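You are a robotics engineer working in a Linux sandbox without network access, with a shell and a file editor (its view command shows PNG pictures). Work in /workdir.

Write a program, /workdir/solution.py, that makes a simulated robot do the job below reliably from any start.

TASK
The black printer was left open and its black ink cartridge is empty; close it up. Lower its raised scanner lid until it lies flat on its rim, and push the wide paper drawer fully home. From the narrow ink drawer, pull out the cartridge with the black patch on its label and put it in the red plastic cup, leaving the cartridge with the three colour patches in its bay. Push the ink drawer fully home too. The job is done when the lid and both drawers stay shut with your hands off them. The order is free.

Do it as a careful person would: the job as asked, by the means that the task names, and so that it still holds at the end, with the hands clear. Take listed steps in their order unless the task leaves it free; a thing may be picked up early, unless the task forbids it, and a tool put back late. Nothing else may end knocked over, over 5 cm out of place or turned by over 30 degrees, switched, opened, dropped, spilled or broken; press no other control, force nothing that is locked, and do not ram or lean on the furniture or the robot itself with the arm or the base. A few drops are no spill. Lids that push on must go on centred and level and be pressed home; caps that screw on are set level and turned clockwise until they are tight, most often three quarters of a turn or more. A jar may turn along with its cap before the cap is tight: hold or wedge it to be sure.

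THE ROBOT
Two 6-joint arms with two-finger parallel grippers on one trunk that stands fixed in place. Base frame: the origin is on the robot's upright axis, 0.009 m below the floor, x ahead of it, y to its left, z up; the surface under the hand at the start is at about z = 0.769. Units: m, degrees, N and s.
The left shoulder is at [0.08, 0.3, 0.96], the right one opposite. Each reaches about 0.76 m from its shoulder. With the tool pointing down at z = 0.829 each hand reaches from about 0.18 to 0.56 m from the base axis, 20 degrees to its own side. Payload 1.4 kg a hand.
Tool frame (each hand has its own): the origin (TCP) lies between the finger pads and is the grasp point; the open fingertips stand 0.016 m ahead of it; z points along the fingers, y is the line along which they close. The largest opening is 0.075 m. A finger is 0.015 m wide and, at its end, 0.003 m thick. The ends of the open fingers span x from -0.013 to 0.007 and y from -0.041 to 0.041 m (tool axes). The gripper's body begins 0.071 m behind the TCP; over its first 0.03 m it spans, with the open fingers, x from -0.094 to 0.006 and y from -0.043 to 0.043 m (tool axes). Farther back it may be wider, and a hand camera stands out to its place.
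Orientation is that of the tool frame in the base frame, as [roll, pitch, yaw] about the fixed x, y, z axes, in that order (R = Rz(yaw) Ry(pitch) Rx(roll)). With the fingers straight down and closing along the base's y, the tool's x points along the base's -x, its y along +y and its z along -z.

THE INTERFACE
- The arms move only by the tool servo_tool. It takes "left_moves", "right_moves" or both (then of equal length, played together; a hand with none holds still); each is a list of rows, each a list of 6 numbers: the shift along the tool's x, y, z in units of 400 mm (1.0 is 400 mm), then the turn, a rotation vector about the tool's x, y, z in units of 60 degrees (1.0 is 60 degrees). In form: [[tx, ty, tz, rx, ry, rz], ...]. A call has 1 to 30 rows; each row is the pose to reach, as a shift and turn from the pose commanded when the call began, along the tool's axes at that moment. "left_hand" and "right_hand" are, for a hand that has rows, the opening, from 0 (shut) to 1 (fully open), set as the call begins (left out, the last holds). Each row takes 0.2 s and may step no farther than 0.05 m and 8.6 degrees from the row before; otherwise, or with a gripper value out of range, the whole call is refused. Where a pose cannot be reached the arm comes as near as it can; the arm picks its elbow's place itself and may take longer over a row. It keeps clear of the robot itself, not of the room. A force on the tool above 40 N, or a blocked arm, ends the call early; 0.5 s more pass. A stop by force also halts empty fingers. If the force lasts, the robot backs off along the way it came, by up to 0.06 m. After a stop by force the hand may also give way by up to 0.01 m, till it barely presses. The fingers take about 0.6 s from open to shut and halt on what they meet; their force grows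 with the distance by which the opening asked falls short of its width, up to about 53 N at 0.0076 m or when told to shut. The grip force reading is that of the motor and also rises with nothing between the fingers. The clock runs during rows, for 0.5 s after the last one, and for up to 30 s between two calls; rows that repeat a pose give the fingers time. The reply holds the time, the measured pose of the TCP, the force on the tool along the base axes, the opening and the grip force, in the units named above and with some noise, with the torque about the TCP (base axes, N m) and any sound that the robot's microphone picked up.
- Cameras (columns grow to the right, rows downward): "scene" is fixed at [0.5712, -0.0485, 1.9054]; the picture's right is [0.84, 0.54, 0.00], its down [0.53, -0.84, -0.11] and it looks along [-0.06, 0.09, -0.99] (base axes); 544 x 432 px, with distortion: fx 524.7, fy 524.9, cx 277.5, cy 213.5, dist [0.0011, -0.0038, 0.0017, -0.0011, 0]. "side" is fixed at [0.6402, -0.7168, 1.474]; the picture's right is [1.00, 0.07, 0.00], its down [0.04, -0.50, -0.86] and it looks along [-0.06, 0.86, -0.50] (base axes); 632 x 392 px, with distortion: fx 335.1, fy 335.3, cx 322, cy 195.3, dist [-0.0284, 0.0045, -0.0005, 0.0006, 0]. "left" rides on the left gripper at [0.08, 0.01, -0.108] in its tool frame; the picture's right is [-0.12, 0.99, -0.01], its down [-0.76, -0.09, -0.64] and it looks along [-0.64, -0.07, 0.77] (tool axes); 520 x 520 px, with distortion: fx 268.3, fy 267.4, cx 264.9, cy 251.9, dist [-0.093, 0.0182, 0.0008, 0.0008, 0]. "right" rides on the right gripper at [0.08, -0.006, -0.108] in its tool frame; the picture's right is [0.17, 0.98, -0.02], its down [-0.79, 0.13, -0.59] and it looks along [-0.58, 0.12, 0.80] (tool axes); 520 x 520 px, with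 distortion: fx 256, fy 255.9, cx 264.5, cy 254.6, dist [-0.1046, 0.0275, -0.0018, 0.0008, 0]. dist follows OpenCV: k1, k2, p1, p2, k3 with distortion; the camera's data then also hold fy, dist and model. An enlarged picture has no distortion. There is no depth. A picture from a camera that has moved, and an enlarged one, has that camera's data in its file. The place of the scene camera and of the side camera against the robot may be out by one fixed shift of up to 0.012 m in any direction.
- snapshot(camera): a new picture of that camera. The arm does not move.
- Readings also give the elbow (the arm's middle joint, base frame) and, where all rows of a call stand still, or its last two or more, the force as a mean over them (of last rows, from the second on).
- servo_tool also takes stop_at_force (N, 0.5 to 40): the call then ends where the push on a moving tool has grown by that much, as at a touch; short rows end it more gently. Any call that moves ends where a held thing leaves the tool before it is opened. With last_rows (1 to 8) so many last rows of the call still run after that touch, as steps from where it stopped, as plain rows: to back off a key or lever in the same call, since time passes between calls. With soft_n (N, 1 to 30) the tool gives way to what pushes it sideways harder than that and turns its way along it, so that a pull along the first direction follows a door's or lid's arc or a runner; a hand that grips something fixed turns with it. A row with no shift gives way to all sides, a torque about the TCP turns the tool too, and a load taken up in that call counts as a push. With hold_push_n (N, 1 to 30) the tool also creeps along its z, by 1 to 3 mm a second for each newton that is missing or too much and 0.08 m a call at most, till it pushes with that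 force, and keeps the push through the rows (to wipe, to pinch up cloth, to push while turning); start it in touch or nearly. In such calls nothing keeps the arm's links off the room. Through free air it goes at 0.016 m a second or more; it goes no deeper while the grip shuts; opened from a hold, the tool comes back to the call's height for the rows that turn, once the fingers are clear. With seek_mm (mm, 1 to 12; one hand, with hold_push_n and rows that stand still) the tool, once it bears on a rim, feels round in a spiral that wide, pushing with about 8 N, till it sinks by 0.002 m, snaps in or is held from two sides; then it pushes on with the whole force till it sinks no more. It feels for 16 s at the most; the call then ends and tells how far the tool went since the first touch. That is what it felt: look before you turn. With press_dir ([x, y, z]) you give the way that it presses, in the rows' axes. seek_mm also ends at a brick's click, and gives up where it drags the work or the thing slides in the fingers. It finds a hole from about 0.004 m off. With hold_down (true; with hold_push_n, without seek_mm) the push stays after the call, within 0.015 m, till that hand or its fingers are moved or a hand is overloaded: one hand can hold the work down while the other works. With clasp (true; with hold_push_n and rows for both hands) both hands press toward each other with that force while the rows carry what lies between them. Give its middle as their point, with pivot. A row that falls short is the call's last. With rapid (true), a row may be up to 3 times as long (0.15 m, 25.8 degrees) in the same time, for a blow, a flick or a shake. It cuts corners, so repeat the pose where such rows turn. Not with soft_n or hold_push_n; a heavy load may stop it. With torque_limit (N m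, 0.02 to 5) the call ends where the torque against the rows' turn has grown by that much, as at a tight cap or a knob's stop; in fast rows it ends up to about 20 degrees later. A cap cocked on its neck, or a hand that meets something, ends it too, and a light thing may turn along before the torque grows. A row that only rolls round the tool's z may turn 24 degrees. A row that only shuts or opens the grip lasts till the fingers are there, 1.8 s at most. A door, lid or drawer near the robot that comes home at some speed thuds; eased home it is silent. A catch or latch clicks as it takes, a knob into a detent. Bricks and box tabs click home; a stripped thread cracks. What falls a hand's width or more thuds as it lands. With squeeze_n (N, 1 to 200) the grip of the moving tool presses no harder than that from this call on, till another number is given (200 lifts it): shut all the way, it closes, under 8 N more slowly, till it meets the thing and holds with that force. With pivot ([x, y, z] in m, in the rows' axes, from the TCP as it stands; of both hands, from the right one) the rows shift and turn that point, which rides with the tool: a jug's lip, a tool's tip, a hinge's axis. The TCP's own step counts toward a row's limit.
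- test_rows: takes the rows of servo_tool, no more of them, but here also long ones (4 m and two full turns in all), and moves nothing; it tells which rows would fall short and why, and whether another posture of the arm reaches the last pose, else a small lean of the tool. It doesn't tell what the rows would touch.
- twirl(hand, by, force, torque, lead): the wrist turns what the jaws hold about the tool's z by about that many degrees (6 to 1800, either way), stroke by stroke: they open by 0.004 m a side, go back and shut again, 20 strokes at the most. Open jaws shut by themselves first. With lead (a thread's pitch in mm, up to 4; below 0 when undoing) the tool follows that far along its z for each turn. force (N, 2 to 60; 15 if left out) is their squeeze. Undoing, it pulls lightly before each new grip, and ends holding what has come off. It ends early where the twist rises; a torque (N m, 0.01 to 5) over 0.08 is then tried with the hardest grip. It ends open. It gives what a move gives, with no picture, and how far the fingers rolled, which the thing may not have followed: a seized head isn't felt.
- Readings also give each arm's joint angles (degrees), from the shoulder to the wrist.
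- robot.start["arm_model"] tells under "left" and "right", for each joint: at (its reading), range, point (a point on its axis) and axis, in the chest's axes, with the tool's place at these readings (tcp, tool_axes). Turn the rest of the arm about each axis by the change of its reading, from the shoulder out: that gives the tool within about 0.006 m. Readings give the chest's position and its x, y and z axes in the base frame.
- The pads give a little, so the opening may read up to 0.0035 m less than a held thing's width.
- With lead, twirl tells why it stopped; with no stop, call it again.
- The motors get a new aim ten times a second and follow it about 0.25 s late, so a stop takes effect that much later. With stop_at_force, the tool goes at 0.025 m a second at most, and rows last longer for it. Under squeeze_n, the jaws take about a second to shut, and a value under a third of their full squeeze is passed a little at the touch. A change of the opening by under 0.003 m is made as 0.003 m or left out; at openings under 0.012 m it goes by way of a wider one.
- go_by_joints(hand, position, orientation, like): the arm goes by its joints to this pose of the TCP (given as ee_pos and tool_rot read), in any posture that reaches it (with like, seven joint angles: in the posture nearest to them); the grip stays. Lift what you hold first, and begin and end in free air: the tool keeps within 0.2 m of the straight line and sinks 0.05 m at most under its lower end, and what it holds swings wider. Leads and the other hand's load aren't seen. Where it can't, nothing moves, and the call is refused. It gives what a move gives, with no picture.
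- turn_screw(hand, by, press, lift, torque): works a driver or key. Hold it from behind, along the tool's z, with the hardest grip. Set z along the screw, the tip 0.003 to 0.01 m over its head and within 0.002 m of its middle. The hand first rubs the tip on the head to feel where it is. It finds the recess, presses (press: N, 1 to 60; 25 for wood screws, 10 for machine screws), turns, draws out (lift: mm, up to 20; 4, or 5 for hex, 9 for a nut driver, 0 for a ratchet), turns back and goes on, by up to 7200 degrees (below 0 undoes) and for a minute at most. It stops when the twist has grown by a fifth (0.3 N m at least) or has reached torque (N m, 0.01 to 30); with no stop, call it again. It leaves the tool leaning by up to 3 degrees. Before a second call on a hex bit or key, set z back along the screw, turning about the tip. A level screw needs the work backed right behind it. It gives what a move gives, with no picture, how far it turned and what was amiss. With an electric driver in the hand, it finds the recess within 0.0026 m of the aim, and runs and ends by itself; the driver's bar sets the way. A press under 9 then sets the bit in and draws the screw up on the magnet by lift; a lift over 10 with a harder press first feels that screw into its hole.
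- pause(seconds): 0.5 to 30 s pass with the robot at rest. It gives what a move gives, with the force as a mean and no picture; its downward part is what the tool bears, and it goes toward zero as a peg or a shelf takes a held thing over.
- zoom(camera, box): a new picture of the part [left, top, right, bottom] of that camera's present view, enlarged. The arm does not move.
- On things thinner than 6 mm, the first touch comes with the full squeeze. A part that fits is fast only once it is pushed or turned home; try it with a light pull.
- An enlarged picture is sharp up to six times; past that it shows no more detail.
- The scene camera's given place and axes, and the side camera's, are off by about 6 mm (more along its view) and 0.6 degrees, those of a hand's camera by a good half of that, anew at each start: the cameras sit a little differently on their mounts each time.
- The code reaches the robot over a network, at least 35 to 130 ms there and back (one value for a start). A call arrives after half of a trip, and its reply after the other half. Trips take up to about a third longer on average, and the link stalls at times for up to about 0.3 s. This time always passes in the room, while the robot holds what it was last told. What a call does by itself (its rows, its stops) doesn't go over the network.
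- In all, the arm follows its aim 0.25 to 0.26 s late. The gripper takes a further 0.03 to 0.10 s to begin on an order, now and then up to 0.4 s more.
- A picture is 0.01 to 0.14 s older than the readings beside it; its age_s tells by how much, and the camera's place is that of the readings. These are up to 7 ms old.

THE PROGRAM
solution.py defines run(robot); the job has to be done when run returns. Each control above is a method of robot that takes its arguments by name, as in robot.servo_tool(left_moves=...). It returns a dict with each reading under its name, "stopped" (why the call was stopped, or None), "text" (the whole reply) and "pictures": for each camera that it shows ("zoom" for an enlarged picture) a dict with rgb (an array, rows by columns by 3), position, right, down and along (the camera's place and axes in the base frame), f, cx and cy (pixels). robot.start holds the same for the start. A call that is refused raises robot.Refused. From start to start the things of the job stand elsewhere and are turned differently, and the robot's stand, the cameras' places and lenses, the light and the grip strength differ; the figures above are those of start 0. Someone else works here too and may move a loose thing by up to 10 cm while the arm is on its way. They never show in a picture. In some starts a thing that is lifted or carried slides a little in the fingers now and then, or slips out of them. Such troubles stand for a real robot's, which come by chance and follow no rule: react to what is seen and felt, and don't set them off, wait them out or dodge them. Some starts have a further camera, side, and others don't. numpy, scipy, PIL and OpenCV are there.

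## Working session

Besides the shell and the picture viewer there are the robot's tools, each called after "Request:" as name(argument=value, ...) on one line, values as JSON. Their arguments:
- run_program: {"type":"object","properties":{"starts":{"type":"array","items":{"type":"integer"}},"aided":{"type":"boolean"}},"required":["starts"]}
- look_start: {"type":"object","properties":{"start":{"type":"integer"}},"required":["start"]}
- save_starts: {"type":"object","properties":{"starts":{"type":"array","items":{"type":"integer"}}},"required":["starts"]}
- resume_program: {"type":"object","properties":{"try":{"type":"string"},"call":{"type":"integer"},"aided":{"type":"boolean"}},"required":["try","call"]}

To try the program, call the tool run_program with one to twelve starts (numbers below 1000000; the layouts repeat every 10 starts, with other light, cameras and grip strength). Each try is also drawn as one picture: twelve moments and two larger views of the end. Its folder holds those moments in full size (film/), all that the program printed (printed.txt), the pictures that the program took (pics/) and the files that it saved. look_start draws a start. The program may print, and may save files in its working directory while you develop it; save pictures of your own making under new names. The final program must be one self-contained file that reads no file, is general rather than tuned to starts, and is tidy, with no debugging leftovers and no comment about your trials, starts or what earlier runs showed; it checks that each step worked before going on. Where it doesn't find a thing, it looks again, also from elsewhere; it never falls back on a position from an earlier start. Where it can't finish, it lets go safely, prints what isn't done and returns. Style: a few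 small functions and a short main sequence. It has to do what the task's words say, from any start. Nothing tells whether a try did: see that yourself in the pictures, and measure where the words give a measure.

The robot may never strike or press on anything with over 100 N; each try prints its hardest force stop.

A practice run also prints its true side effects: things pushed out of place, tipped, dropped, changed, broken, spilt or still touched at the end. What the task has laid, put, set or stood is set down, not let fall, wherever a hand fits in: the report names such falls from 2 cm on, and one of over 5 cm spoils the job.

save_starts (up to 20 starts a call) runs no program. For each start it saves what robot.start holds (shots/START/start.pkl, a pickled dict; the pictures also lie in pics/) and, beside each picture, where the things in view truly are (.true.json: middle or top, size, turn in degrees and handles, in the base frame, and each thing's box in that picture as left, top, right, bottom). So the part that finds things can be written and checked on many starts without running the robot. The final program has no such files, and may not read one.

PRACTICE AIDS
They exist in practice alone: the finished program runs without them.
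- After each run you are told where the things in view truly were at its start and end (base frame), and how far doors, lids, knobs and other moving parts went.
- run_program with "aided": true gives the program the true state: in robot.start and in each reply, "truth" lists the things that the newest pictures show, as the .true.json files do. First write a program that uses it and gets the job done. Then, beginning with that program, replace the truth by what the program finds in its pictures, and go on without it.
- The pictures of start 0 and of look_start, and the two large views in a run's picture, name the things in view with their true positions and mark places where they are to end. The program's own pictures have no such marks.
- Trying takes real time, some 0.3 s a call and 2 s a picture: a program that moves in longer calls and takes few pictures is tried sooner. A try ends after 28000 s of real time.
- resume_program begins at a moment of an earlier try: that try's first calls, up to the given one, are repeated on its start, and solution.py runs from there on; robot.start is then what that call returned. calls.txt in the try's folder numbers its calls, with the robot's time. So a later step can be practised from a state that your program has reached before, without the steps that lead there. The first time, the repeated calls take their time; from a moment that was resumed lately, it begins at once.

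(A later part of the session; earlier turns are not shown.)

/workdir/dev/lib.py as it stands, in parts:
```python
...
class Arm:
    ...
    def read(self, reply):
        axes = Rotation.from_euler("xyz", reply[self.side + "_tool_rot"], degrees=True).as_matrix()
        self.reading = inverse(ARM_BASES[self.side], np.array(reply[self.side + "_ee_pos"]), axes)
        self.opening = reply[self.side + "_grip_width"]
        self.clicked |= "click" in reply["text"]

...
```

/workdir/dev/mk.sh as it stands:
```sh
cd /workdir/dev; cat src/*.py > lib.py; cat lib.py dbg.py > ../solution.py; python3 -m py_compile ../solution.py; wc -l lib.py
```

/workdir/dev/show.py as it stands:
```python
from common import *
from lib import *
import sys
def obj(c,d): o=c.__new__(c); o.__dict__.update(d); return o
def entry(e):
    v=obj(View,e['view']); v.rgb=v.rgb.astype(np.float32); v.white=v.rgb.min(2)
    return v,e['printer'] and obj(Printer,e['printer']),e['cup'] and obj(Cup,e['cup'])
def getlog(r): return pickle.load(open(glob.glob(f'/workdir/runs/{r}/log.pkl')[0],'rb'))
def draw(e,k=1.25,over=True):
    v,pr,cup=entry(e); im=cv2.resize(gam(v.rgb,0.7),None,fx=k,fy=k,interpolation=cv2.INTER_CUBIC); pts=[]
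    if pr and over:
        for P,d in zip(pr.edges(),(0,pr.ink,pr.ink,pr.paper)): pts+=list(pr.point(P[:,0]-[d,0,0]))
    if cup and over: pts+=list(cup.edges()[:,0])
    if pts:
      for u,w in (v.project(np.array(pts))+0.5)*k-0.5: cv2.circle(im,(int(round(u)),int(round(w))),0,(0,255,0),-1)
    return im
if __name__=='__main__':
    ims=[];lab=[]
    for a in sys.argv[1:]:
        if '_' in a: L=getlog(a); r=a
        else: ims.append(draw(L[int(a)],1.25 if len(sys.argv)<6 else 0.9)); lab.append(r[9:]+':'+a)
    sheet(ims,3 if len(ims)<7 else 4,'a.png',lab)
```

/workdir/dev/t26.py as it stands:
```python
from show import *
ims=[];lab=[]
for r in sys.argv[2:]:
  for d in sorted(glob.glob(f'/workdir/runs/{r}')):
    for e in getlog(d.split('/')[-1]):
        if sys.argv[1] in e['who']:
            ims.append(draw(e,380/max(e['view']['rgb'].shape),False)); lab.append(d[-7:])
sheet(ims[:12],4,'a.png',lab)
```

Request:
run_program(starts=[80,81,82,83,86,89], aided=true)

```text
start 80: the program ran to its end; ended at 230 s after 149 calls; force stops 0; side effects: none; picture: runs/035_start80/film.png
truly, at the start (base frame, m): printer scanner lid middle [0.826, 0.171, 0.982], turned to 28.0 degrees (shut 0.0, open 70.0); printer paper drawer middle [0.707, 0.168, 0.779], slid to 0.08 (shut 0.0, open 0.29); black ink cartridge middle [0.606, 0.025, 0.812], turned 91.0 degrees; plastic cup middle [0.565, -0.203, 0.803], turned 39.0 degrees; printer ink drawer middle [0.611, 0.009, 0.802], slid to 0.0966 (shut 0.0, open 0.1); power adapter middle [0.401, 0.422, 0.707], turned -103.0 degrees; printer power key middle [0.623, 0.278, 0.876], slid to -0.0 (shut 0.0, open 0.003); printer copy key middle [0.623, 0.25, 0.876], slid to -0.0 (shut 0.0, open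 0.003); printer photo key middle [0.624, 0.222, 0.876], slid to -0.0 (shut 0.0, open 0.003); printer scan key middle [0.625, 0.194, 0.876], slid to -0.0 (shut 0.0, open 0.003); printer test page key middle [0.625, 0.167, 0.876], slid to -0.0 (shut 0.0, open 0.003); printer head clean key middle [0.626, 0.139, 0.876], slid to -0.0 (shut 0.0, open 0.003); black tape roll middle [0.544, 0.503, 0.692], turned 3.0 degrees; stack of copy paper middle [0.715, 0.168, 0.784], turned -89.0 degrees; wooden plaque middle [0.421, 0.595, 0.681], turned -93.0 degrees; colour ink cartridge middle [0.607, -0.006, 0.812], turned -89.0 degrees
truly, at the end (base frame, m): printer scanner lid middle [0.806, 0.17, 0.906], turned to -0.0 degrees (shut 0.0, open 70.0); printer paper drawer middle [0.787, 0.17, 0.779], slid to 0.0 (shut 0.0, open 0.29); black ink cartridge middle [0.566, -0.205, 0.825], turned 104.0 degrees; plastic cup middle [0.565, -0.203, 0.803], turned 39.0 degrees; printer ink drawer middle [0.708, 0.012, 0.802], slid to 0.0 (shut 0.0, open 0.1)
truly, parts that move: printer scanner lid turns from 0 (shut) to 70 (open) degrees: 28 at the start, 0 to 28 on the way, -0 at the end; printer paper drawer slides from 0 (shut) to 290 (open) mm: 80 at the start, 0 to 80 on the way, 0 at the end; printer ink drawer slides from 0 (shut) to 100 (open) mm: 96.6 at the start, -0 to 100 on the way, 0 at the end; printer power key slides from 0 (shut) to 3 (open) mm: -0 at the start, -0 to -0 on the way, -0 at the end; printer copy key slides from 0 (shut) to 3 (open) mm: -0 at the start, -0 to -0 on the way, -0 at the end; printer photo key slides from 0 (shut) to 3 (open) mm: -0 at the start, -0 to -0 on the way, -0 at the end; printer scan key slides from 0 (shut) to 3 (open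) mm: -0 at the start, -0 to -0 on the way, -0 at the end; printer test page key slides from 0 (shut) to 3 (open) mm: -0 at the start, -0 to -0 on the way, -0 at the end
The printer is closed up and the cartridge is in the cup.

start 81: the program ran to its end; ended at 211 s after 128 calls; force stops 0; side effects: none; picture: runs/035_start81/film.png
truly, at the start (base frame, m): printer scanner lid middle [0.735, 0.192, 0.979], turned to 28.5 degrees (shut 0.0, open 70.0); printer paper drawer middle [0.616, 0.189, 0.775], slid to 0.08 (shut 0.0, open 0.29); black ink cartridge middle [0.519, 0.046, 0.808], turned -89.0 degrees; plastic cup middle [0.396, -0.27, 0.799], turned 66.0 degrees; printer ink drawer middle [0.523, 0.031, 0.797], slid to 0.0932 (shut 0.0, open 0.1); printer power key middle [0.532, 0.3, 0.872], slid to -0.0 (shut 0.0, open 0.003); printer copy key middle [0.532, 0.272, 0.872], slid to -0.0 (shut 0.0, open 0.003); printer photo key middle [0.533, 0.244, 0.872], slid to -0.0 (shut 0.0, open 0.003); printer scan key middle [0.534, 0.216, 0.872], slid to -0.0 (shut 0.0, open 0.003); printer test page key middle [0.534, 0.188, 0.872], slid to -0.0 (shut 0.0, open 0.003); printer head clean key middle [0.535, 0.16, 0.872], slid to -0.0 (shut 0.0, open 0.003); power adapter middle [0.344, 0.439, 0.686], turned 155.0 degrees; stack of copy paper middle [0.624, 0.19, 0.779], turned -89.0 degrees; statement envelope middle [0.651, -0.36, 0.766], turned -52.0 degrees; black tape roll middle [0.452, 0.524, 0.688], turned -177.0 degrees; printer output tray middle [0.678, 0.191, 0.8], slid to 0.0 (shut 0.0, open 0.15)
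truly, at the end (base frame, m): printer scanner lid middle [0.715, 0.192, 0.901], turned to -0.0 degrees (shut 0.0, open 70.0); printer paper drawer middle [0.696, 0.191, 0.775], slid to 0.0 (shut 0.0, open 0.29); black ink cartridge middle [0.395, -0.266, 0.809], turned -152.0 degrees; plastic cup middle [0.396, -0.269, 0.799], turned 66.0 degrees; printer ink drawer middle [0.616, 0.033, 0.797], slid to 0.0 (shut 0.0, open 0.1); printer power key middle [0.532, 0.3, 0.872], slid to -0.0 (shut 0.0, open 0.003); printer copy key middle [0.532, 0.272, 0.872], slid to -0.0 (shut 0.0, open 0.003); printer photo key middle [0.533, 0.244, 0.872], slid to -0.0 (shut 0.0, open 0.003); printer scan key middle [0.534, 0.216, 0.872], slid to -0.0 (shut 0.0, open 0.003); printer test page key middle [0.534, 0.188, 0.872], slid to -0.0 (shut 0.0, open 0.003); printer head clean key middle [0.535, 0.16, 0.872], slid to -0.0 (shut 0.0, open 0.003)
truly, parts that move: printer scanner lid turns from 0 (shut) to 70 (open) degrees: 28.5 at the start, -0 to 28.5 on the way, -0 at the end; printer paper drawer slides from 0 (shut) to 290 (open) mm: 80 at the start, 0 to 80 on the way, 0 at the end; printer ink drawer slides from 0 (shut) to 100 (open) mm: 93.2 at the start, -0 to 96.3 on the way, 0 at the end; printer power key slides from 0 (shut) to 3 (open) mm: -0 at the start, -0 to -0 on the way, -0 at the end; printer copy key slides from 0 (shut) to 3 (open) mm: -0 at the start, -0 to -0 on the way, -0 at the end; printer photo key slides from 0 (shut) to 3 (open) mm: -0 at the start, -0 to -0 on the way, -0 at the end; printer scan key slides from 0 (shut) to 3 (open) mm: -0 at the start, -0 to -0 on the way, -0 at the end; printer test page key slides from 0 (shut) to 3 (open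) mm: -0 at the start, -0 to -0 on the way, -0 at the end
The printer is closed up and the cartridge is in the cup.

start 82: the program ran to its end; ended at 232 s after 141 calls; force stops 0; side effects: none; picture: runs/035_start82/film.png
truly, at the start (base frame, m): printer scanner lid middle [0.759, 0.171, 0.983], turned to 30.0 degrees (shut 0.0, open 70.0); printer paper drawer middle [0.638, 0.182, 0.775], slid to 0.08 (shut 0.0, open 0.29); black ink cartridge middle [0.525, 0.051, 0.808], turned -96.0 degrees; plastic cup middle [0.33, -0.215, 0.799], turned -56.0 degrees; printer ink drawer middle [0.527, 0.035, 0.797], slid to 0.0933 (shut 0.0, open 0.1); printer copy key middle [0.565, 0.274, 0.872], slid to -0.0 (shut 0.0, open 0.003); printer power key middle [0.568, 0.302, 0.872], slid to -0.0 (shut 0.0, open 0.003); printer photo key middle [0.562, 0.246, 0.872], slid to -0.0 (shut 0.0, open 0.003); printer scan key middle [0.56, 0.218, 0.872], slid to -0.0 (shut 0.0, open 0.003); printer test page key middle [0.557, 0.19, 0.872], slid to -0.0 (shut 0.0, open 0.003); printer head clean key middle [0.554, 0.162, 0.872], slid to -0.0 (shut 0.0, open 0.003); power adapter middle [0.35, 0.451, 0.707], turned -124.0 degrees; perforated monitor riser middle [0.673, -0.303, 0.821], turned -103.0 degrees; stack of copy paper middle [0.646, 0.182, 0.779], turned -96.0 degrees; colour ink cartridge middle [0.522, 0.021, 0.808], turned -96.0 degrees; statement envelope middle [0.7, -0.339, 0.766], turned -53.0 degrees
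truly, at the end (base frame, m): printer scanner lid middle [0.737, 0.173, 0.901], turned to -0.0 degrees (shut 0.0, open 70.0); printer paper drawer middle [0.718, 0.175, 0.775], slid to 0.0 (shut 0.0, open 0.29); black ink cartridge middle [0.33, -0.217, 0.818], turned -170.0 degrees; plastic cup middle [0.33, -0.216, 0.799], turned -54.0 degrees; printer ink drawer middle [0.62, 0.027, 0.797], slid to 0.0 (shut 0.0, open 0.1); printer copy key middle [0.565, 0.274, 0.872], slid to -0.0 (shut 0.0, open 0.003); printer photo key middle [0.562, 0.246, 0.872], slid to -0.0 (shut 0.0, open 0.003); printer power key middle [0.568, 0.302, 0.872], slid to -0.0 (shut 0.0, open 0.003); printer scan key middle [0.56, 0.218, 0.872], slid to -0.0 (shut 0.0, open 0.003); printer test page key middle [0.557, 0.19, 0.872], slid to -0.0 (shut 0.0, open 0.003); printer head clean key middle [0.554, 0.162, 0.872], slid to -0.0 (shut 0.0, open 0.003)
truly, parts that move: printer scanner lid turns from 0 (shut) to 70 (open) degrees: 30 at the start, -0 to 30 on the way, -0 at the end; printer paper drawer slides from 0 (shut) to 290 (open) mm: 80 at the start, -0 to 80 on the way, 0 at the end; printer ink drawer slides from 0 (shut) to 100 (open) mm: 93.3 at the start, 0 to 100 on the way, 0 at the end; printer copy key slides from 0 (shut) to 3 (open) mm: -0 at the start, -0 to -0 on the way, -0 at the end; printer power key slides from 0 (shut) to 3 (open) mm: -0 at the start, -0 to -0 on the way, -0 at the end; printer photo key slides from 0 (shut) to 3 (open) mm: -0 at the start, -0 to -0 on the way, -0 at the end; printer scan key slides from 0 (shut) to 3 (open) mm: -0 at the start, -0 to -0 on the way, -0 at the end; printer test page key slides from 0 (shut) to 3 (open) mm: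 -0 at the start, -0 to -0 on the way, -0 at the end
The printer is closed up and the cartridge is in the cup.

start 83: the program ran to its end; ended at 211 s after 129 calls; force stops 0; side effects: none; picture: runs/035_start83/film.png
truly, at the start (base frame, m): printer scanner lid middle [0.704, 0.101, 0.976], turned to 27.1 degrees (shut 0.0, open 70.0); printer paper drawer middle [0.587, 0.098, 0.776], slid to 0.08 (shut 0.0, open 0.29); black ink cartridge middle [0.487, -0.046, 0.809], turned 92.0 degrees; plastic cup middle [0.318, -0.129, 0.8], turned 23.0 degrees; printer ink drawer middle [0.492, -0.061, 0.798], slid to 0.0961 (shut 0.0, open 0.1); printer power key middle [0.502, 0.208, 0.873], slid to -0.0 (shut 0.0, open 0.003); printer copy key middle [0.503, 0.18, 0.873], slid to -0.0 (shut 0.0, open 0.003); printer photo key middle [0.503, 0.152, 0.873], slid to -0.0 (shut 0.0, open 0.003); printer scan key middle [0.504, 0.124, 0.873], slid to -0.0 (shut 0.0, open 0.003); power adapter middle [0.298, 0.364, 0.709], turned -110.0 degrees; printer test page key middle [0.505, 0.096, 0.873], slid to -0.0 (shut 0.0, open 0.003); black tape roll middle [0.421, 0.432, 0.688], turned 3.0 degrees; colour ink cartridge middle [0.488, -0.077, 0.809], turned -88.0 degrees; printer head clean key middle [0.506, 0.068, 0.873], slid to -0.0 (shut 0.0, open 0.003); statement envelope middle [0.61, -0.434, 0.767], turned -131.0 degrees; stack of copy paper middle [0.594, 0.098, 0.78], turned -88.0 degrees
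truly, at the end (base frame, m): printer scanner lid middle [0.685, 0.101, 0.902], turned to -0.0 degrees (shut 0.0, open 70.0); printer paper drawer middle [0.667, 0.1, 0.776], slid to 0.0 (shut 0.0, open 0.29); black ink cartridge middle [0.318, -0.129, 0.819], turned 18.0 degrees; plastic cup middle [0.318, -0.129, 0.8], turned 23.0 degrees; printer ink drawer middle [0.588, -0.059, 0.798], slid to 0.0 (shut 0.0, open 0.1); printer power key middle [0.502, 0.208, 0.873], slid to -0.0 (shut 0.0, open 0.003); printer copy key middle [0.503, 0.18, 0.873], slid to -0.0 (shut 0.0, open 0.003); printer photo key middle [0.503, 0.152, 0.873], slid to -0.0 (shut 0.0, open 0.003); printer scan key middle [0.504, 0.124, 0.873], slid to -0.0 (shut 0.0, open 0.003); printer test page key middle [0.505, 0.096, 0.873], slid to -0.0 (shut 0.0, open 0.003); printer head clean key middle [0.506, 0.068, 0.873], slid to -0.0 (shut 0.0, open 0.003); power adapter middle [0.298, 0.364, 0.709], turned -110.0 degrees
truly, parts that move: printer scanner lid turns from 0 (shut) to 70 (open) degrees: 27.1 at the start, -0 to 27.1 on the way, -0 at the end; printer paper drawer slides from 0 (shut) to 290 (open) mm: 80 at the start, -0 to 80 on the way, 0 at the end; printer ink drawer slides from 0 (shut) to 100 (open) mm: 96.1 at the start, -0 to 96.2 on the way, 0 at the end; printer power key slides from 0 (shut) to 3 (open) mm: -0 at the start, -0 to -0 on the way, -0 at the end; printer copy key slides from 0 (shut) to 3 (open) mm: -0 at the start, -0 to -0 on the way, -0 at the end; printer photo key slides from 0 (shut) to 3 (open) mm: -0 at the start, -0 to -0 on the way, -0 at the end; printer scan key slides from 0 (shut) to 3 (open) mm: -0 at the start, -0 to -0 on the way, -0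 at the end; printer test page key slides from 0 (shut) to 3 (open) mm: -0 at the start, -0 to -0 on the way, -0 at the end
The printer is closed up and the cartridge is in the cup.

start 86: the program ran to its end; ended at 255 s after 156 calls; force stops 0; side effects: none; picture: runs/035_start86/film.png
truly, at the start (base frame, m): printer scanner lid middle [0.849, 0.1, 0.983], turned to 32.2 degrees (shut 0.0, open 70.0); printer paper drawer middle [0.725, 0.114, 0.77], slid to 0.08 (shut 0.0, open 0.29); black ink cartridge middle [0.602, -0.014, 0.803], turned 83.0 degrees; plastic cup middle [0.562, -0.233, 0.795], turned 107.0 degrees; printer ink drawer middle [0.605, -0.03, 0.793], slid to 0.1 (shut 0.0, open 0.1); power adapter middle [0.475, 0.409, 0.681], turned 172.0 degrees; printer power key middle [0.656, 0.235, 0.867], slid to -0.0 (shut 0.0, open 0.003); printer copy key middle [0.653, 0.207, 0.867], slid to -0.0 (shut 0.0, open 0.003); printer photo key middle [0.65, 0.179, 0.867], slid to -0.0 (shut 0.0, open 0.003); printer scan key middle [0.647, 0.152, 0.867], slid to -0.0 (shut 0.0, open 0.003); printer test page key middle [0.644, 0.124, 0.867], slid to -0.0 (shut 0.0, open 0.003); printer head clean key middle [0.64, 0.096, 0.867], slid to -0.0 (shut 0.0, open 0.003); colour ink cartridge middle [0.599, -0.044, 0.803], turned -97.0 degrees; black tape roll middle [0.608, 0.468, 0.682], turned -5.0 degrees; wooden plaque middle [0.499, 0.576, 0.672], turned -101.0 degrees; perforated monitor riser middle [0.735, -0.467, 0.814], turned -104.0 degrees
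truly, at the end (base frame, m): printer scanner lid middle [0.823, 0.103, 0.897], turned to -0.0 degrees (shut 0.0, open 70.0); printer paper drawer middle [0.804, 0.105, 0.77], slid to 0.0 (shut 0.0, open 0.29); black ink cartridge middle [0.56, -0.234, 0.812], turned 95.0 degrees; plastic cup middle [0.559, -0.233, 0.795], turned 108.0 degrees; printer ink drawer middle [0.704, -0.041, 0.793], slid to 0.0 (shut 0.0, open 0.1)
truly, parts that move: printer scanner lid turns from 0 (shut) to 70 (open) degrees: 32.2 at the start, -0 to 32.2 on the way, -0 at the end; printer paper drawer slides from 0 (shut) to 290 (open) mm: 80 at the start, -0 to 80 on the way, 0 at the end; printer ink drawer slides from 0 (shut) to 100 (open) mm: 100 at the start, -0 to 100 on the way, 0 at the end; printer power key slides from 0 (shut) to 3 (open) mm: -0 at the start, -0 to -0 on the way, -0 at the end; printer copy key slides from 0 (shut) to 3 (open) mm: -0 at the start, -0 to -0 on the way, -0 at the end; printer photo key slides from 0 (shut) to 3 (open) mm: -0 at the start, -0 to -0 on the way, -0 at the end; printer scan key slides from 0 (shut) to 3 (open) mm: -0 at the start, -0 to -0 on the way, -0 at the end; printer test page key slides from 0 (shut) to 3 (open) mm: -0 at the start, -0 to -0 on the way, -0 at the end
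The printer is closed up and the cartridge is in the cup.

start 89: the program ran to its end; ended at 219 s after 134 calls; force stops 0; side effects: none; picture: runs/035_start89/film.png
truly, at the start (base frame, m): printer scanner lid middle [0.817, -0.041, 0.965], turned to 25.1 degrees (shut 0.0, open 70.0); printer paper drawer middle [0.739, 0.044, 0.769], slid to 0.08 (shut 0.0, open 0.29); black ink cartridge middle [0.562, 0.027, 0.802], turned 43.0 degrees; plastic cup middle [0.346, -0.123, 0.795], turned -28.0 degrees; printer ink drawer middle [0.554, 0.013, 0.791], slid to 0.1 (shut 0.0, open 0.1); perforated monitor riser middle [0.438, -0.355, 0.812], turned -121.0 degrees; statement envelope middle [0.393, -0.413, 0.76], turned -155.0 degrees; printer cord middle [0.606, -0.509, 0.767]; colour ink cartridge middle [0.54, 0.006, 0.802], turned -137.0 degrees; printer head clean key middle [0.663, 0.085, 0.866], slid to -0.0 (shut 0.0, open 0.003); printer test page key middle [0.683, 0.104, 0.866], slid to -0.0 (shut 0.0, open 0.003); printer scan key middle [0.704, 0.123, 0.866], slid to -0.0 (shut 0.0, open 0.003); printer photo key middle [0.725, 0.142, 0.866], slid to -0.0 (shut 0.0, open 0.003); printer copy key middle [0.745, 0.161, 0.866], slid to -0.0 (shut 0.0, open 0.003); printer power key middle [0.766, 0.18, 0.866], slid to -0.0 (shut 0.0, open 0.003); power adapter middle [0.722, 0.433, 0.704], turned -80.0 degrees
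truly, at the end (base frame, m): printer scanner lid middle [0.806, -0.029, 0.896], turned to -0.0 degrees (shut 0.0, open 70.0); printer paper drawer middle [0.793, -0.015, 0.769], slid to 0.0 (shut 0.0, open 0.29); black ink cartridge middle [0.345, -0.119, 0.818], turned 25.0 degrees; plastic cup middle [0.344, -0.119, 0.795], turned -28.0 degrees; printer ink drawer middle [0.622, -0.06, 0.791], slid to 0.0 (shut 0.0, open 0.1); perforated monitor riser middle [0.438, -0.355, 0.812], turned -121.0 degrees; statement envelope middle [0.393, -0.413, 0.76], turned -155.0 degrees
truly, parts that move: printer scanner lid turns from 0 (shut) to 70 (open) degrees: 25.1 at the start, -0 to 25.1 on the way, -0 at the end; printer paper drawer slides from 0 (shut) to 290 (open) mm: 80 at the start, -0 to 80 on the way, 0 at the end; printer ink drawer slides from 0 (shut) to 100 (open) mm: 100 at the start, 0 to 100 on the way, 0 at the end; printer head clean key slides from 0 (shut) to 3 (open) mm: -0 at the start, -0 to -0 on the way, -0 at the end; printer test page key slides from 0 (shut) to 3 (open) mm: -0 at the start, -0 to -0 on the way, -0 at the end; printer scan key slides from 0 (shut) to 3 (open) mm: -0 at the start, -0 to -0 on the way, -0 at the end; printer photo key slides from 0 (shut) to 3 (open) mm: -0 at the start, -0 to -0 on the way, -0 at the end; printer copy key slides from 0 (shut) to 3 (open) mm: -0 at the start, -0 to -0 on the way, -0 at the end
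The printer is closed up and the cartridge is in the cup.
```

```bash
cd /workdir/dev; python3 summ.py 035; cat /tmp/m1 /tmp/m2 | grep -c ' ok'; cat /tmp/m1 /tmp/m2 | grep -v ' ok'
```

```text
== 035_start80 The printer is closed up and the cartridge is in the cup.
   46r pull z44[-2 0 -15 1 21] 52r hove z133[-2 2 -10 2 21] | cup 1[-90 -368 34]
    click F2.1 [-7 -159 61]  click F2.1 [-18 -95 16]  click F10.8 [20 159 138]
== 035_start81 The printer is closed up and the cartridge is in the cup.
   38l pull z45[4 3 -14 2 21] 52l lowe z87[0 2 -19 1 21] | cup 1[-170 -455 34]
    click F1.0 [-5 -162 61]  click F1.7 [-24 -101 17]  click F10.6 [22 108 141]
== 035_start82 The printer is closed up and the cartridge is in the cup.
   44l pull z44[4 2 -13 2 21] | cup 1[-208 -425 34]
    click F1.2 [-6 -160 59]  click F2.0 [-20 -101 16]  click F11.6 [21 65 144]
== 035_start83 The printer is closed up and the cartridge is in the cup.
   44l pull z49[2 1 -15 2 22] | cup 1[-214 -220 34]
    click F1.9 [-6 -164 58]  click F1.4 [-18 -99 15]  click F6.3 [22 144 143]
== 035_start86 The printer is closed up and the cartridge is in the cup.
   43r pull z44[-2 -1 -14 1 21] 61r lowe z58[-5 -1 -9 1 21] | cup 1[-62 -364 35] 61[-65 -364 35]
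    click F1.5 [-6 -163 53]  click F2.0 [-13 99 14]  click F14.5 [29 107 138]
== 035_start89 The printer is closed up and the cartridge is in the cup.
   40l pull z46[-3 0 -15 1 21] | cup 1[-83 -402 36] 57[-86 -401 36]
    click F1.2 [-4 -164 58]  click F5.1 [-12 -103 13]  click F9.7 [22 -159 136]
52
6 116 BAD cart[0.68 0.07] yaw-19 bay1 cup[ 0.59 -0.16] lid32 ['shut lid - no arm reaches it'] []
0 150 BAD cart[0.7  0.07] yaw-18 bay0 cup[ 0.5  -0.12] lid35 ['shut lid - no arm reaches it'] []
8 168 BAD cart[0.25 0.52] yaw40 bay0 cup[0.29 0.22] lid34 [] ['graspclear -3.8']
```

```bash
cd /workdir/dev && python3 - <<'E'
import glob,re
seen=set()
for d in sorted(glob.glob('/workdir/runs/*')):
    try: t=open(d+'/out.txt').read()
    except Exception: continue
    c=[[int(x) for x in m.split()] for m in re.findall(r'cup\[([^]]*)\] pr',t)]
    if not c: continue
    seen.add(int(d.split('start')[1].split('_')[0]))
    mv=max(max(abs(a-b) for a,b in zip(k,c[0])) for k in c)
    if mv>12: print(d[-12:],mv,c[0],c[-1],open(d+'/printed.txt').read().strip()[-100:].replace('\n',' | '))
print(len(seen),sorted(seen))
E
cat drops.py; cat beliefs.py; cat /tmp/m1 /tmp/m2 | grep -c ' ok'; cat /tmp/m1 /tmp/m2 | grep -v ' ok'
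```

```text
s/009_start0 15 [-90, -368, 34] [-75, -365, 34] 
s/009_start9 29 [-83, -402, 36] [-112, -395, 36] 
/019_start12 403 [-208, -425, 34] [-293, -513, 313]  not seen | move cartridge - the cup is not seen | Not done: black cartridge in the cup, ink drawer shut
/024_start12 13 [-208, -425, 34] [-221, -438, 34] per - it did not click home | Not done: black cartridge in the cup, ink drawer shut, paper drawer shut
67 [0, 1, 5, 9, 10, 11, 12, 13, 14, 16, 17, 18, 20, 22, 23, 24, 26, 27, 28, 29, 30, 31, 35, 40, 41, 42, 43, 44, 45, 46, 47, 48, 49, 50, 51, 52, 53, 54, 55, 56, 57, 58, 59, 60, 65, 66, 67, 68, 69, 70, 71, 72, 73, 74, 75, 76, 77, 78, 79, 80, 81, 82, 83, 86, 87, 88, 89]

_put=put_in_cup; _D=[0]
def put_in_cup(room,arm):
    pr=room.printer; k=_D[0]; _D[0]+=1
    if k>=1: return _put(room,arm)
    rng=np.random.default_rng(int(pr.origin[0]*1e6)+k)
    while True:
        p=pr.point((rng.uniform(-0.16,-0.06),rng.uniform(-0.42,-0.25),0))
        if np.linalg.norm(p-room.cup.foot)>0.1: break
    _,*ang=plan_release(room,arm,arm.hold,p+0.04*UP)
    tip,ax=arm.hold.pose(p+0.09*UP,*ang)
    if k==0: ax=turn(turn(ang[0]*UP)[:,0]*42)@ax
    travel(room,arm,reach_for(arm.base,tip,ax))
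    arm.move(opening=0.05,rest=4); arm.move(opening=0,rest=3)
    _put(room,arm)
_wrap(None,'find_fallen',lambda w,r,room:_log('  fallen',_f(room.printer.local(r[0]),1e3),round(r[1]),r[2],{k:_S['T']['black ink cartridge'][k] for k in('yaw','tilt')}))
_wrap(None,'is_filled',lambda w,r,*a:_log('  filled',r))
_wrap(None,'bay_is_filled',lambda w,r,*a:_log('  bay',r))

_put=put_in_cup; _D=[0]
def put_in_cup(room,arm):
    k=_D[0]; _D[0]+=1
    if k==0:
        rng=np.random.default_rng(int(room.printer.origin[0]*1e6)); a=rng.uniform(0,360); d=rng.choice((-0.009,0.009))
        room.cup=Cup(room.cup.foot+0.09*turn(a*UP)[0],room.cup.size); arm.hold.middle=arm.hold.middle+(d,0,0)@tool_axes(0,arm.hold.tilt)
        _log('  STAGED',d,_f(room.printer.local(room.cup.foot),1e3))
    _put(room,arm)
53
6 116 BAD cart[0.68 0.07] yaw-19 bay1 cup[ 0.59 -0.16] lid32 ['shut lid - no arm reaches it'] []
0 150 BAD cart[0.7  0.07] yaw-18 bay0 cup[ 0.5  -0.12] lid35 ['shut lid - no arm reaches it'] []
8 168 BAD cart[0.25 0.52] yaw40 bay0 cup[0.29 0.22] lid34 [] ['graspclear -3.8']
```

Request:
run_program(starts=[27], aided=true)

```text
start 27: the program ran to its end; ended at 215 s after 133 calls; force stops 0; side effects: none; picture: runs/036_start27/film.png
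truly, at the start (base frame, m): printer scanner lid middle [0.766, 0.2, 0.99], turned to 32.3 degrees (shut 0.0, open 70.0); printer paper drawer middle [0.641, 0.194, 0.777], slid to 0.08 (shut 0.0, open 0.29); black ink cartridge middle [0.549, 0.047, 0.81], turned -87.0 degrees; plastic cup middle [0.51, -0.16, 0.801], turned 95.0 degrees; printer ink drawer middle [0.554, 0.032, 0.799], slid to 0.0925 (shut 0.0, open 0.1); printer power key middle [0.554, 0.301, 0.874], slid to -0.0 (shut 0.0, open 0.003); printer copy key middle [0.555, 0.273, 0.874], slid to -0.0 (shut 0.0, open 0.003); printer photo key middle [0.557, 0.245, 0.874], slid to -0.0 (shut 0.0, open 0.003); printer scan key middle [0.558, 0.218, 0.874], slid to -0.0 (shut 0.0, open 0.003); printer test page key middle [0.559, 0.19, 0.874], slid to -0.0 (shut 0.0, open 0.003); printer head clean key middle [0.561, 0.162, 0.874], slid to -0.0 (shut 0.0, open 0.003); power adapter middle [0.336, 0.444, 0.687], turned -176.0 degrees; stack of copy paper middle [0.649, 0.194, 0.781], turned -87.0 degrees; black tape roll middle [0.468, 0.524, 0.69], turned -176.0 degrees; colour ink cartridge middle [0.55, 0.017, 0.81], turned -87.0 degrees; printer output tray middle [0.704, 0.197, 0.802], slid to 0.0 (shut 0.0, open 0.15)
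truly, at the end (base frame, m): printer scanner lid middle [0.74, 0.199, 0.903], turned to -0.0 degrees (shut 0.0, open 70.0); printer paper drawer middle [0.721, 0.198, 0.777], slid to 0.0 (shut 0.0, open 0.29); black ink cartridge middle [0.51, -0.159, 0.822], turned -134.0 degrees; plastic cup middle [0.509, -0.16, 0.801], turned 95.0 degrees; printer ink drawer middle [0.646, 0.037, 0.799], slid to 0.0 (shut 0.0, open 0.1); printer power key middle [0.554, 0.301, 0.874], slid to -0.0 (shut 0.0, open 0.003); printer copy key middle [0.555, 0.273, 0.874], slid to -0.0 (shut 0.0, open 0.003); printer photo key middle [0.557, 0.245, 0.874], slid to -0.0 (shut 0.0, open 0.003); printer scan key middle [0.558, 0.218, 0.874], slid to -0.0 (shut 0.0, open 0.003); printer test page key middle [0.559, 0.19, 0.874], slid to -0.0 (shut 0.0, open 0.003); printer head clean key middle [0.561, 0.162, 0.874], slid to -0.0 (shut 0.0, open 0.003)
truly, parts that move: printer scanner lid turns from 0 (shut) to 70 (open) degrees: 32.3 at the start, -0 to 32.3 on the way, -0 at the end; printer paper drawer slides from 0 (shut) to 290 (open) mm: 80 at the start, -0 to 80 on the way, 0 at the end; printer ink drawer slides from 0 (shut) to 100 (open) mm: 92.5 at the start, -0 to 100 on the way, 0 at the end; printer power key slides from 0 (shut) to 3 (open) mm: -0 at the start, -0 to -0 on the way, -0 at the end; printer copy key slides from 0 (shut) to 3 (open) mm: -0 at the start, -0 to -0 on the way, -0 at the end; printer photo key slides from 0 (shut) to 3 (open) mm: -0 at the start, -0 to -0 on the way, -0 at the end; printer scan key slides from 0 (shut) to 3 (open) mm: -0 at the start, -0 to -0 on the way, -0 at the end; printer test page key slides from 0 (shut) to 3 (open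) mm: -0 at the start, -0 to -0 on the way, -0 at the end
The printer is closed up and the cartridge is in the cup.
```

```bash
cd /workdir/dev && python3 summ.py 036; cat /tmp/m1 /tmp/m2 | grep -c ' ok'; cat /tmp/m1 /tmp/m2 | grep -v ' ok'; cat drops.py >> ../solution.py
```

```text
== 036_start27 The printer is closed up and the cartridge is in the cup.
   38l pull z43[3 2 -15 1 21] | cup 1[-89 -347 34]
    click F1.1 [-7 -164 60]  click F2.0 [-18 -96 14]  click F11.2 [20 131 137]
94
6 116 BAD cart[0.68 0.07] yaw-19 bay1 cup[ 0.59 -0.16] lid32 ['shut lid - no arm reaches it'] []
5 135 BAD cart[0.32 0.5 ] yaw51 bay0 cup[0.33 0.34] lid26 [] ['graspclear -1.5']
0 150 BAD cart[0.7  0.07] yaw-18 bay0 cup[ 0.5  -0.12] lid35 ['shut lid - no arm reaches it'] []
8 168 BAD cart[0.25 0.52] yaw40 bay0 cup[0.29 0.22] lid34 [] ['graspclear -3.8']
8 178 BAD cart[0.26 0.35] yaw60 bay0 cup[0.3  0.18] lid27 ["shut lid - the lid's edge is not seen"] ['graspclear -25.1']
5 195 BAD cart[0.27 0.47] yaw31 bay0 cup[0.28 0.26] lid34 [] ['graspclear -28.2']
```

Request:
run_program(starts=[12,90,95], aided=true)

```text
start 12: the program ran to its end; ended at 265 s after 147 calls; force stops 0; side effects: none; picture: runs/037_start12/film.png
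truly, at the start (base frame, m): printer scanner lid middle [0.759, 0.171, 0.983], turned to 30.0 degrees (shut 0.0, open 70.0); printer paper drawer middle [0.638, 0.182, 0.775], slid to 0.08 (shut 0.0, open 0.29); black ink cartridge middle [0.525, 0.051, 0.808], turned -96.0 degrees; plastic cup middle [0.33, -0.215, 0.799], turned -56.0 degrees; printer ink drawer middle [0.527, 0.035, 0.797], slid to 0.0933 (shut 0.0, open 0.1); printer copy key middle [0.565, 0.274, 0.872], slid to -0.0 (shut 0.0, open 0.003); printer power key middle [0.568, 0.302, 0.872], slid to -0.0 (shut 0.0, open 0.003); printer photo key middle [0.562, 0.246, 0.872], slid to -0.0 (shut 0.0, open 0.003); printer scan key middle [0.56, 0.218, 0.872], slid to -0.0 (shut 0.0, open 0.003); printer test page key middle [0.557, 0.19, 0.872], slid to -0.0 (shut 0.0, open 0.003); printer head clean key middle [0.554, 0.162, 0.872], slid to -0.0 (shut 0.0, open 0.003); power adapter middle [0.35, 0.451, 0.707], turned -124.0 degrees; perforated monitor riser middle [0.673, -0.303, 0.821], turned -103.0 degrees; stack of copy paper middle [0.646, 0.182, 0.779], turned -96.0 degrees; colour ink cartridge middle [0.522, 0.021, 0.808], turned -96.0 degrees; statement envelope middle [0.7, -0.339, 0.766], turned -53.0 degrees
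truly, at the end (base frame, m): printer scanner lid middle [0.737, 0.173, 0.901], turned to -0.0 degrees (shut 0.0, open 70.0); printer paper drawer middle [0.718, 0.175, 0.775], slid to 0.0 (shut 0.0, open 0.29); black ink cartridge middle [0.339, -0.225, 0.805], turned -126.0 degrees; plastic cup middle [0.338, -0.225, 0.799], turned -62.0 degrees; printer ink drawer middle [0.62, 0.027, 0.797], slid to 0.0 (shut 0.0, open 0.1); printer copy key middle [0.565, 0.274, 0.872], slid to -0.0 (shut 0.0, open 0.003); printer photo key middle [0.562, 0.246, 0.872], slid to -0.0 (shut 0.0, open 0.003); printer power key middle [0.568, 0.302, 0.872], slid to -0.0 (shut 0.0, open 0.003); printer scan key middle [0.56, 0.218, 0.872], slid to -0.0 (shut 0.0, open 0.003); printer test page key middle [0.557, 0.19, 0.872], slid to -0.0 (shut 0.0, open 0.003); printer head clean key middle [0.554, 0.162, 0.872], slid to -0.0 (shut 0.0, open 0.003)
truly, parts that move: printer scanner lid turns from 0 (shut) to 70 (open) degrees: 30 at the start, -0 to 30 on the way, -0 at the end; printer paper drawer slides from 0 (shut) to 290 (open) mm: 80 at the start, -0 to 80 on the way, 0 at the end; printer ink drawer slides from 0 (shut) to 100 (open) mm: 93.3 at the start, -0 to 93.6 on the way, 0 at the end; printer copy key slides from 0 (shut) to 3 (open) mm: -0 at the start, -0 to -0 on the way, -0 at the end; printer power key slides from 0 (shut) to 3 (open) mm: -0 at the start, -0 to -0 on the way, -0 at the end; printer photo key slides from 0 (shut) to 3 (open) mm: -0 at the start, -0 to -0 on the way, -0 at the end; printer scan key slides from 0 (shut) to 3 (open) mm: -0 at the start, -0 to -0 on the way, -0 at the end; printer test page key slides from 0 (shut) to 3 (open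) mm: -0 at the start, -0 to -0 on the way, -0 at the end
move cartridge - the cartridge has slipped out of the fingers
The printer is closed up and the cartridge is in the cup.

start 90: the program ran to its end; ended at 261 s after 164 calls; force stops 0; side effects: none; picture: runs/037_start90/film.png
truly, at the start (base frame, m): printer scanner lid middle [0.826, 0.171, 0.982], turned to 28.0 degrees (shut 0.0, open 70.0); printer paper drawer middle [0.707, 0.168, 0.779], slid to 0.08 (shut 0.0, open 0.29); black ink cartridge middle [0.606, 0.025, 0.812], turned 91.0 degrees; plastic cup middle [0.565, -0.203, 0.803], turned 39.0 degrees; printer ink drawer middle [0.611, 0.009, 0.802], slid to 0.0966 (shut 0.0, open 0.1); power adapter middle [0.401, 0.422, 0.707], turned -103.0 degrees; printer power key middle [0.623, 0.278, 0.876], slid to -0.0 (shut 0.0, open 0.003); printer copy key middle [0.623, 0.25, 0.876], slid to -0.0 (shut 0.0, open 0.003); printer photo key middle [0.624, 0.222, 0.876], slid to -0.0 (shut 0.0, open 0.003); printer scan key middle [0.625, 0.194, 0.876], slid to -0.0 (shut 0.0, open 0.003); printer test page key middle [0.625, 0.167, 0.876], slid to -0.0 (shut 0.0, open 0.003); printer head clean key middle [0.626, 0.139, 0.876], slid to -0.0 (shut 0.0, open 0.003); black tape roll middle [0.544, 0.503, 0.692], turned 3.0 degrees; stack of copy paper middle [0.715, 0.168, 0.784], turned -89.0 degrees; wooden plaque middle [0.421, 0.595, 0.681], turned -93.0 degrees; colour ink cartridge middle [0.607, -0.006, 0.812], turned -89.0 degrees
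truly, at the end (base frame, m): printer scanner lid middle [0.806, 0.17, 0.906], turned to -0.0 degrees (shut 0.0, open 70.0); printer paper drawer middle [0.787, 0.17, 0.779], slid to 0.0 (shut 0.0, open 0.29); black ink cartridge middle [0.56, -0.204, 0.811], turned -50.0 degrees; plastic cup middle [0.564, -0.203, 0.803], turned 40.0 degrees; printer ink drawer middle [0.708, 0.012, 0.802], slid to 0.0 (shut 0.0, open 0.1)
truly, parts that move: printer scanner lid turns from 0 (shut) to 70 (open) degrees: 28 at the start, -0 to 28 on the way, -0 at the end; printer paper drawer slides from 0 (shut) to 290 (open) mm: 80 at the start, -0 to 80 on the way, 0 at the end; printer ink drawer slides from 0 (shut) to 100 (open) mm: 96.6 at the start, 0 to 100 on the way, 0 at the end; printer power key slides from 0 (shut) to 3 (open) mm: -0 at the start, -0 to -0 on the way, -0 at the end; printer copy key slides from 0 (shut) to 3 (open) mm: -0 at the start, -0 to -0 on the way, -0 at the end; printer photo key slides from 0 (shut) to 3 (open) mm: -0 at the start, -0 to -0 on the way, -0 at the end; printer scan key slides from 0 (shut) to 3 (open) mm: -0 at the start, -0 to -0 on the way, -0 at the end; printer test page key slides from 0 (shut) to 3 (open) mm: -0 at the start, -0 to -0 on the way, -0 at the end
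move cartridge - the cartridge has slipped out of the fingers
The printer is closed up and the cartridge is in the cup.

start 95: the program ran to its end; ended at 276 s after 149 calls; force stops 1, the hardest at 41 N; side effects: none; picture: runs/037_start95/film.png
truly, at the start (base frame, m): printer scanner lid middle [0.397, 0.694, 0.999], turned to 35.5 degrees (shut 0.0, open 70.0); printer paper drawer middle [0.313, 0.594, 0.778], slid to 0.08 (shut 0.0, open 0.29); black ink cartridge middle [0.352, 0.421, 0.811], turned 140.0 degrees; plastic cup middle [0.371, 0.232, 0.803], turned -121.0 degrees; printer ink drawer middle [0.367, 0.415, 0.8], slid to 0.1 (shut 0.0, open 0.1); colour ink cartridge middle [0.376, 0.401, 0.811], turned -40.0 degrees; printer head clean key middle [0.282, 0.514, 0.875], slid to -0.0 (shut 0.0, open 0.003); printer test page key middle [0.261, 0.532, 0.875], slid to -0.0 (shut 0.0, open 0.003); printer scan key middle [0.239, 0.55, 0.875], slid to -0.0 (shut 0.0, open 0.003); printer photo key middle [0.218, 0.568, 0.875], slid to -0.0 (shut 0.0, open 0.003); stack of copy paper middle [0.319, 0.6, 0.782], turned -40.0 degrees; printer copy key middle [0.197, 0.586, 0.875], slid to -0.0 (shut 0.0, open 0.003); printer output tray middle [0.354, 0.642, 0.803], slid to 0.0 (shut 0.0, open 0.15); desk pencil drawer middle [0.656, 0.119, 0.698], slid to 0.0 (shut 0.0, open 0.28); printer power key middle [0.175, 0.604, 0.875], slid to -0.0 (shut 0.0, open 0.003); printer middle [0.369, 0.66, 0.832], turned -40.0 degrees
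truly, at the end (base frame, m): printer scanner lid middle [0.378, 0.671, 0.905], turned to -0.0 degrees (shut 0.0, open 70.0); printer paper drawer middle [0.365, 0.656, 0.778], slid to 0.0 (shut 0.0, open 0.29); black ink cartridge middle [0.375, 0.237, 0.805], turned -131.0 degrees; plastic cup middle [0.371, 0.233, 0.803], turned -121.0 degrees; printer ink drawer middle [0.432, 0.492, 0.8], slid to 0.0 (shut 0.0, open 0.1); printer head clean key middle [0.282, 0.515, 0.875], slid to -0.0 (shut 0.0, open 0.003); printer test page key middle [0.261, 0.533, 0.875], slid to -0.0 (shut 0.0, open 0.003); printer scan key middle [0.24, 0.551, 0.875], slid to -0.0 (shut 0.0, open 0.003); printer photo key middle [0.218, 0.569, 0.875], slid to -0.0 (shut 0.0, open 0.003); printer copy key middle [0.197, 0.587, 0.875], slid to -0.0 (shut 0.0, open 0.003); printer power key middle [0.175, 0.605, 0.875], slid to -0.0 (shut 0.0, open 0.003); colour ink cartridge middle [0.44, 0.479, 0.811], turned -40.0 degrees
truly, parts that move: printer scanner lid turns from 0 (shut) to 70 (open) degrees: 35.5 at the start, -0 to 35.5 on the way, -0 at the end; printer paper drawer slides from 0 (shut) to 290 (open) mm: 80 at the start, -0 to 80 on the way, 0 at the end; printer ink drawer slides from 0 (shut) to 100 (open) mm: 100 at the start, 0 to 100 on the way, 0 at the end; printer head clean key slides from 0 (shut) to 3 (open) mm: -0 at the start, -0 to -0 on the way, -0 at the end; printer test page key slides from 0 (shut) to 3 (open) mm: -0 at the start, -0 to -0 on the way, -0 at the end; printer scan key slides from 0 (shut) to 3 (open) mm: -0 at the start, -0 to -0 on the way, -0 at the end; printer photo key slides from 0 (shut) to 3 (open) mm: -0 at the start, -0 to -0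 on the way, -0 at the end; printer copy key slides from 0 (shut) to 3 (open) mm: -0 at the start, -0 to -0 on the way, -0 at the end
move cartridge - the cartridge has slipped out of the fingers
shut lid - stopped in row 18 (left hand): the force on the tool passed its limit at 41 N (the readings are from after the stop); the commanded pose is now the measured one
The printer is closed up and the cartridge is in the cup.
```

```bash
cd /workdir/dev && sh mk.sh; python3 summ.py 037; grep -h -E 'fallen \[|filled |bay ' ../runs/037*/out.txt | grep -v view
```

```text
1347 lib.py
== 037_start12 move cartridge - the cartridge has slipped out of the fingers
The printer is closed up and the cartridge is in the cup.
   40l pull z47[4 3 -13 2 22] 46l put_ z109[12 5 -13 42 21] | cup 1[-208 -425 34] 72[-211 -423 36] 74[-199 -434 34]
    click F1.8 [-3 -164 59]  click F1.9 [-19 -100 13]  click F10.4 [20 40 144]
== 037_start90 move cartridge - the cartridge has slipped out of the fingers
The printer is closed up and the cartridge is in the cup.
     cup None
     cup None
     cup None
   44r pull z44[-2 0 -15 1 21] 51r put_ z116[-6 8 -7 42 21] | cup 1[-90 -368 34]
    click F1.6 [-9 -159 60]  click F1.8 [-16 98 17]  click F9.5 [22 123 140]
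== 037_start95 (left hand): the force on the tool passed its limit at 41 N (the readings are from after the stop); the commanded pose is now the measured one
The printer is closed up and the cartridge is in the cup.
     cup None
     cup None
     cup None
     cup None
     cup None
      STOP stopped in row 18 (left hand): the force on the tool passed its limit at 41 N (the readings are from after the stop); the commanded pose is no
   40l pull z54[-2 1 -12 1 21] 46l put_ z112[5 8 -10 42 21] | cup 1[-179 -277 35]
    click F1.5 [-3 -162 58]  click F1.4 [-15 99 13]  click F9.4 [-16 -4 130]
  lift bay_is_filled False
  bay False
  filled False
  fallen [-175.9 -281.5 -0.0] 84 [0.052 0.046 0.022] {'yaw': 73.0, 'tilt': 90}
  filled True
  lift bay_is_filled False
  bay False
  lift bay_is_filled False
  bay False
  filled False
  fallen [-243.1 -226.2 0.0] 78 [0.052 0.046 0.022] {'yaw': 170.0, 'tilt': 90}
  filled True
  lift bay_is_filled False
  bay False
  lift bay_is_filled False
  bay False
  filled False
  fallen [-164.5 -413.6 0.0] 150 [0.052 0.046 0.022] {'yaw': 148.0, 'tilt': 90}
  filled True
  lift bay_is_filled False
  bay False
```

```bash
cd /workdir/dev && grep -E 'learn|mount' ../runs/037_start95/out.txt; n=$(grep -n 'find_lid' ../runs/037_start95/out.txt | head -1 | cut -d: -f1); sed -n "$((n-5)),\$p" ../runs/037_start95/out.txt | sed 's/ dq\[[^]]*\]//; s/ c\[[^]]*\] t[0-9]* cup\[[^]]*\]//' | cut -c1-150 | head -60; python3 t26.py find_lid '037_start95'
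```

```text
  mount [-0.6 3.3 -4.2]
  mount [4.3 1.8 -3.7]
  learn surprise [-5.0 15.5 0.5] [-1.3 1.3 0.9] offs [0.6 -0.2 0.2 0.9 -1.3 -0.9] shift [-12 9 2]
  learn surprise [-1.8 -3.1 -0.2] [0.8 -0.1 0.9] offs [0.7 -0.3 0.2 1.1 -0.8 -1.0] shift [-9 5 2]
  learn surprise [-2.1 3.4 0.2] [-0.7 -0.5 -0.2] offs [0.2 -0.4 0.4 0.7 -0.8 -1.4] shift [-14 7 2]
  learn surprise [-16.8 16.6 -12.7] [0.1 -0.6 -1.2] offs [0.6 -0.0 0.2 -1.4 -1.2 1.2] shift [-22 -7 -13]
  learn surprise [0.9 -2.7 -0.7] [0.2 -0.2 0.2] offs [0.2 -0.1 0.2 0.7 -0.6 -1.5] shift [-13 6 1]
  learn surprise [0.7 -0.5 -1.1] [0.3 -0.8 0.4] offs [0.2 -0.2 -0.2 1.0 -0.5 -1.4] shift [-12 6 -2]
  plan plan_look 4.04 [94.56 110.10 20.00 0.34]
  plan plan_look 1.09 [99.32 95.09 -0.77 0.34]
  plan route 0.11 [26.23 1.76 11.54 5.36 15.77 0.16]
121 l park/travel tip[-201.3 -144.9 340.0] err[0.0 1.1 1.9] op0.0 ft[2 1 -4]
123 r looks/travel tip[-96.3 -145.5 223.0] err[-1.0 3.1 0.6] op29.1 ft[-7 -2 1]
  view 35 find_lid right
  lid -1.5
  view 36 shut scene
  cup ('[-178.2 -277.3 0.0]', np.float64(1.062))
  plan plan_push 0.15 [-0.01 -4.58 11.50 0.79 2.46 1.57 0.30]
  plan plan_push 12.13 [-0.16 33.85 75.00 -131.30 -6.60 12.47 13.44]
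126 r park/travel tip[-675.7 -532.8 326.9] err[-2.1 3.4 0.5] op29.1 ft[0 0 -2]
   STOP stopped in row 18 (left hand): the force on the tool passed its limit at 41 N (the readings are from after the stop); the commanded pose is no
128 l back_off tip[-35.3 -82.6 228.2] err[0.0 -1.6 1.1] op7.5 ft[-3 -2 3] | i0.0 p0.0 l32.4 pr[-1 1 0]
129 l back_off/slide tip[-32.9 -65.0 279.2] err[11.3 2.0 -6.2] op8.1 ft[-3 0 -3]
130 l park/travel tip[-188.9 -147.3 324.4] err[12.4 -1.3 -13.8] op8.1 ft[-1 1 2]
  plan plan_look 4.04 [94.56 110.10 20.00 0.34]
  plan plan_look 1.09 [99.32 95.09 -0.77 0.34]
131 r looks/travel tip[-95.4 -147.2 223.3] err[-0.1 1.4 0.9] op29.1 ft[-9 -1 1]
  view 37 find_lid right
  lid -1.5
  view 38 shut scene
  cup ('[-178.1 -277.7 0.0]', np.float64(1.054))
  plan plan_push 0.15 [-0.01 -4.58 11.50 0.79 2.46 1.57 0.30]
  plan plan_push 12.13 [-0.16 33.85 75.00 -131.30 -6.60 12.47 13.44]
134 r park/travel tip[-676.9 -537.1 328.5] err[-3.3 -0.9 2.1] op29.1 ft[2 1 0]
135 l shut/travel tip[-21.4 -20.0 166.3] err[-44.8 -13.0 2.2] op0.0 ft[-6 -5 6] | i0.0 p0.0 l8.4 pr[-0 1 0]
141 l press_home tip[-14.6 -4.7 152.0] err[-37.2 2.3 -2.7] op0.0 F0.0 ft[-5 -2 2] | i0.0 p0.0 l3.9 pr[-0 1 0]
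142 l press_home tip[-15.1 -4.7 143.3] err[-37.2 2.3 -0.4] op0.0 F0.0 ft[-7 -2 5] | i0.0 p0.0 l2.4 pr[-0 1 0]
143 l press_home tip[-15.2 -4.8 140.3] err[-37.1 2.2 4.4] op0.0 F0.0 ft[-3 -2 11] | i0.0 p0.0 l1.9 pr[-0 1 0]
144 l press_home tip[-15.2 -4.4 139.3] err[-37.2 2.6 6.1] op0.0 F2.0 ft[-6 -3 11] | i0.0 p0.0 l1.8 pr[-0 1 0]
145 l press_home tip[-15.4 -4.7 138.5] err[-37.4 2.3 6.0] op0.0 F4.5 ft[-5 -2 13] | i0.0 p0.0 l1.7 pr[-0 1 0]
146 l press_home tip[-15.7 -4.5 136.3] err[-37.7 2.5 4.7] op0.0 F7.0 ft[-6 -2 15] | i0.0 p0.0 l1.4 pr[-0 1 0]
    heard: click
147 l press_home tip[-16.1 -4.2 130.2] err[-38.1 2.8 0.4] op0.0 F9.4 ft[-6 -4 14] | i0.0 p0.0 l0.3 pr[-0 1 0]
148 l shut tip[38.1 2.0 171.9] err[14.5 9.0 5.7] op0.0 ft[5 -2 0] | i0.0 p0.0 l-0.0 pr[-0 1 0]
149 l park/travel tip[-190.4 -149.8 326.3] err[11.0 -3.8 -11.8] op0.0 ft[1 1 2]
cpu 38.062612265
```

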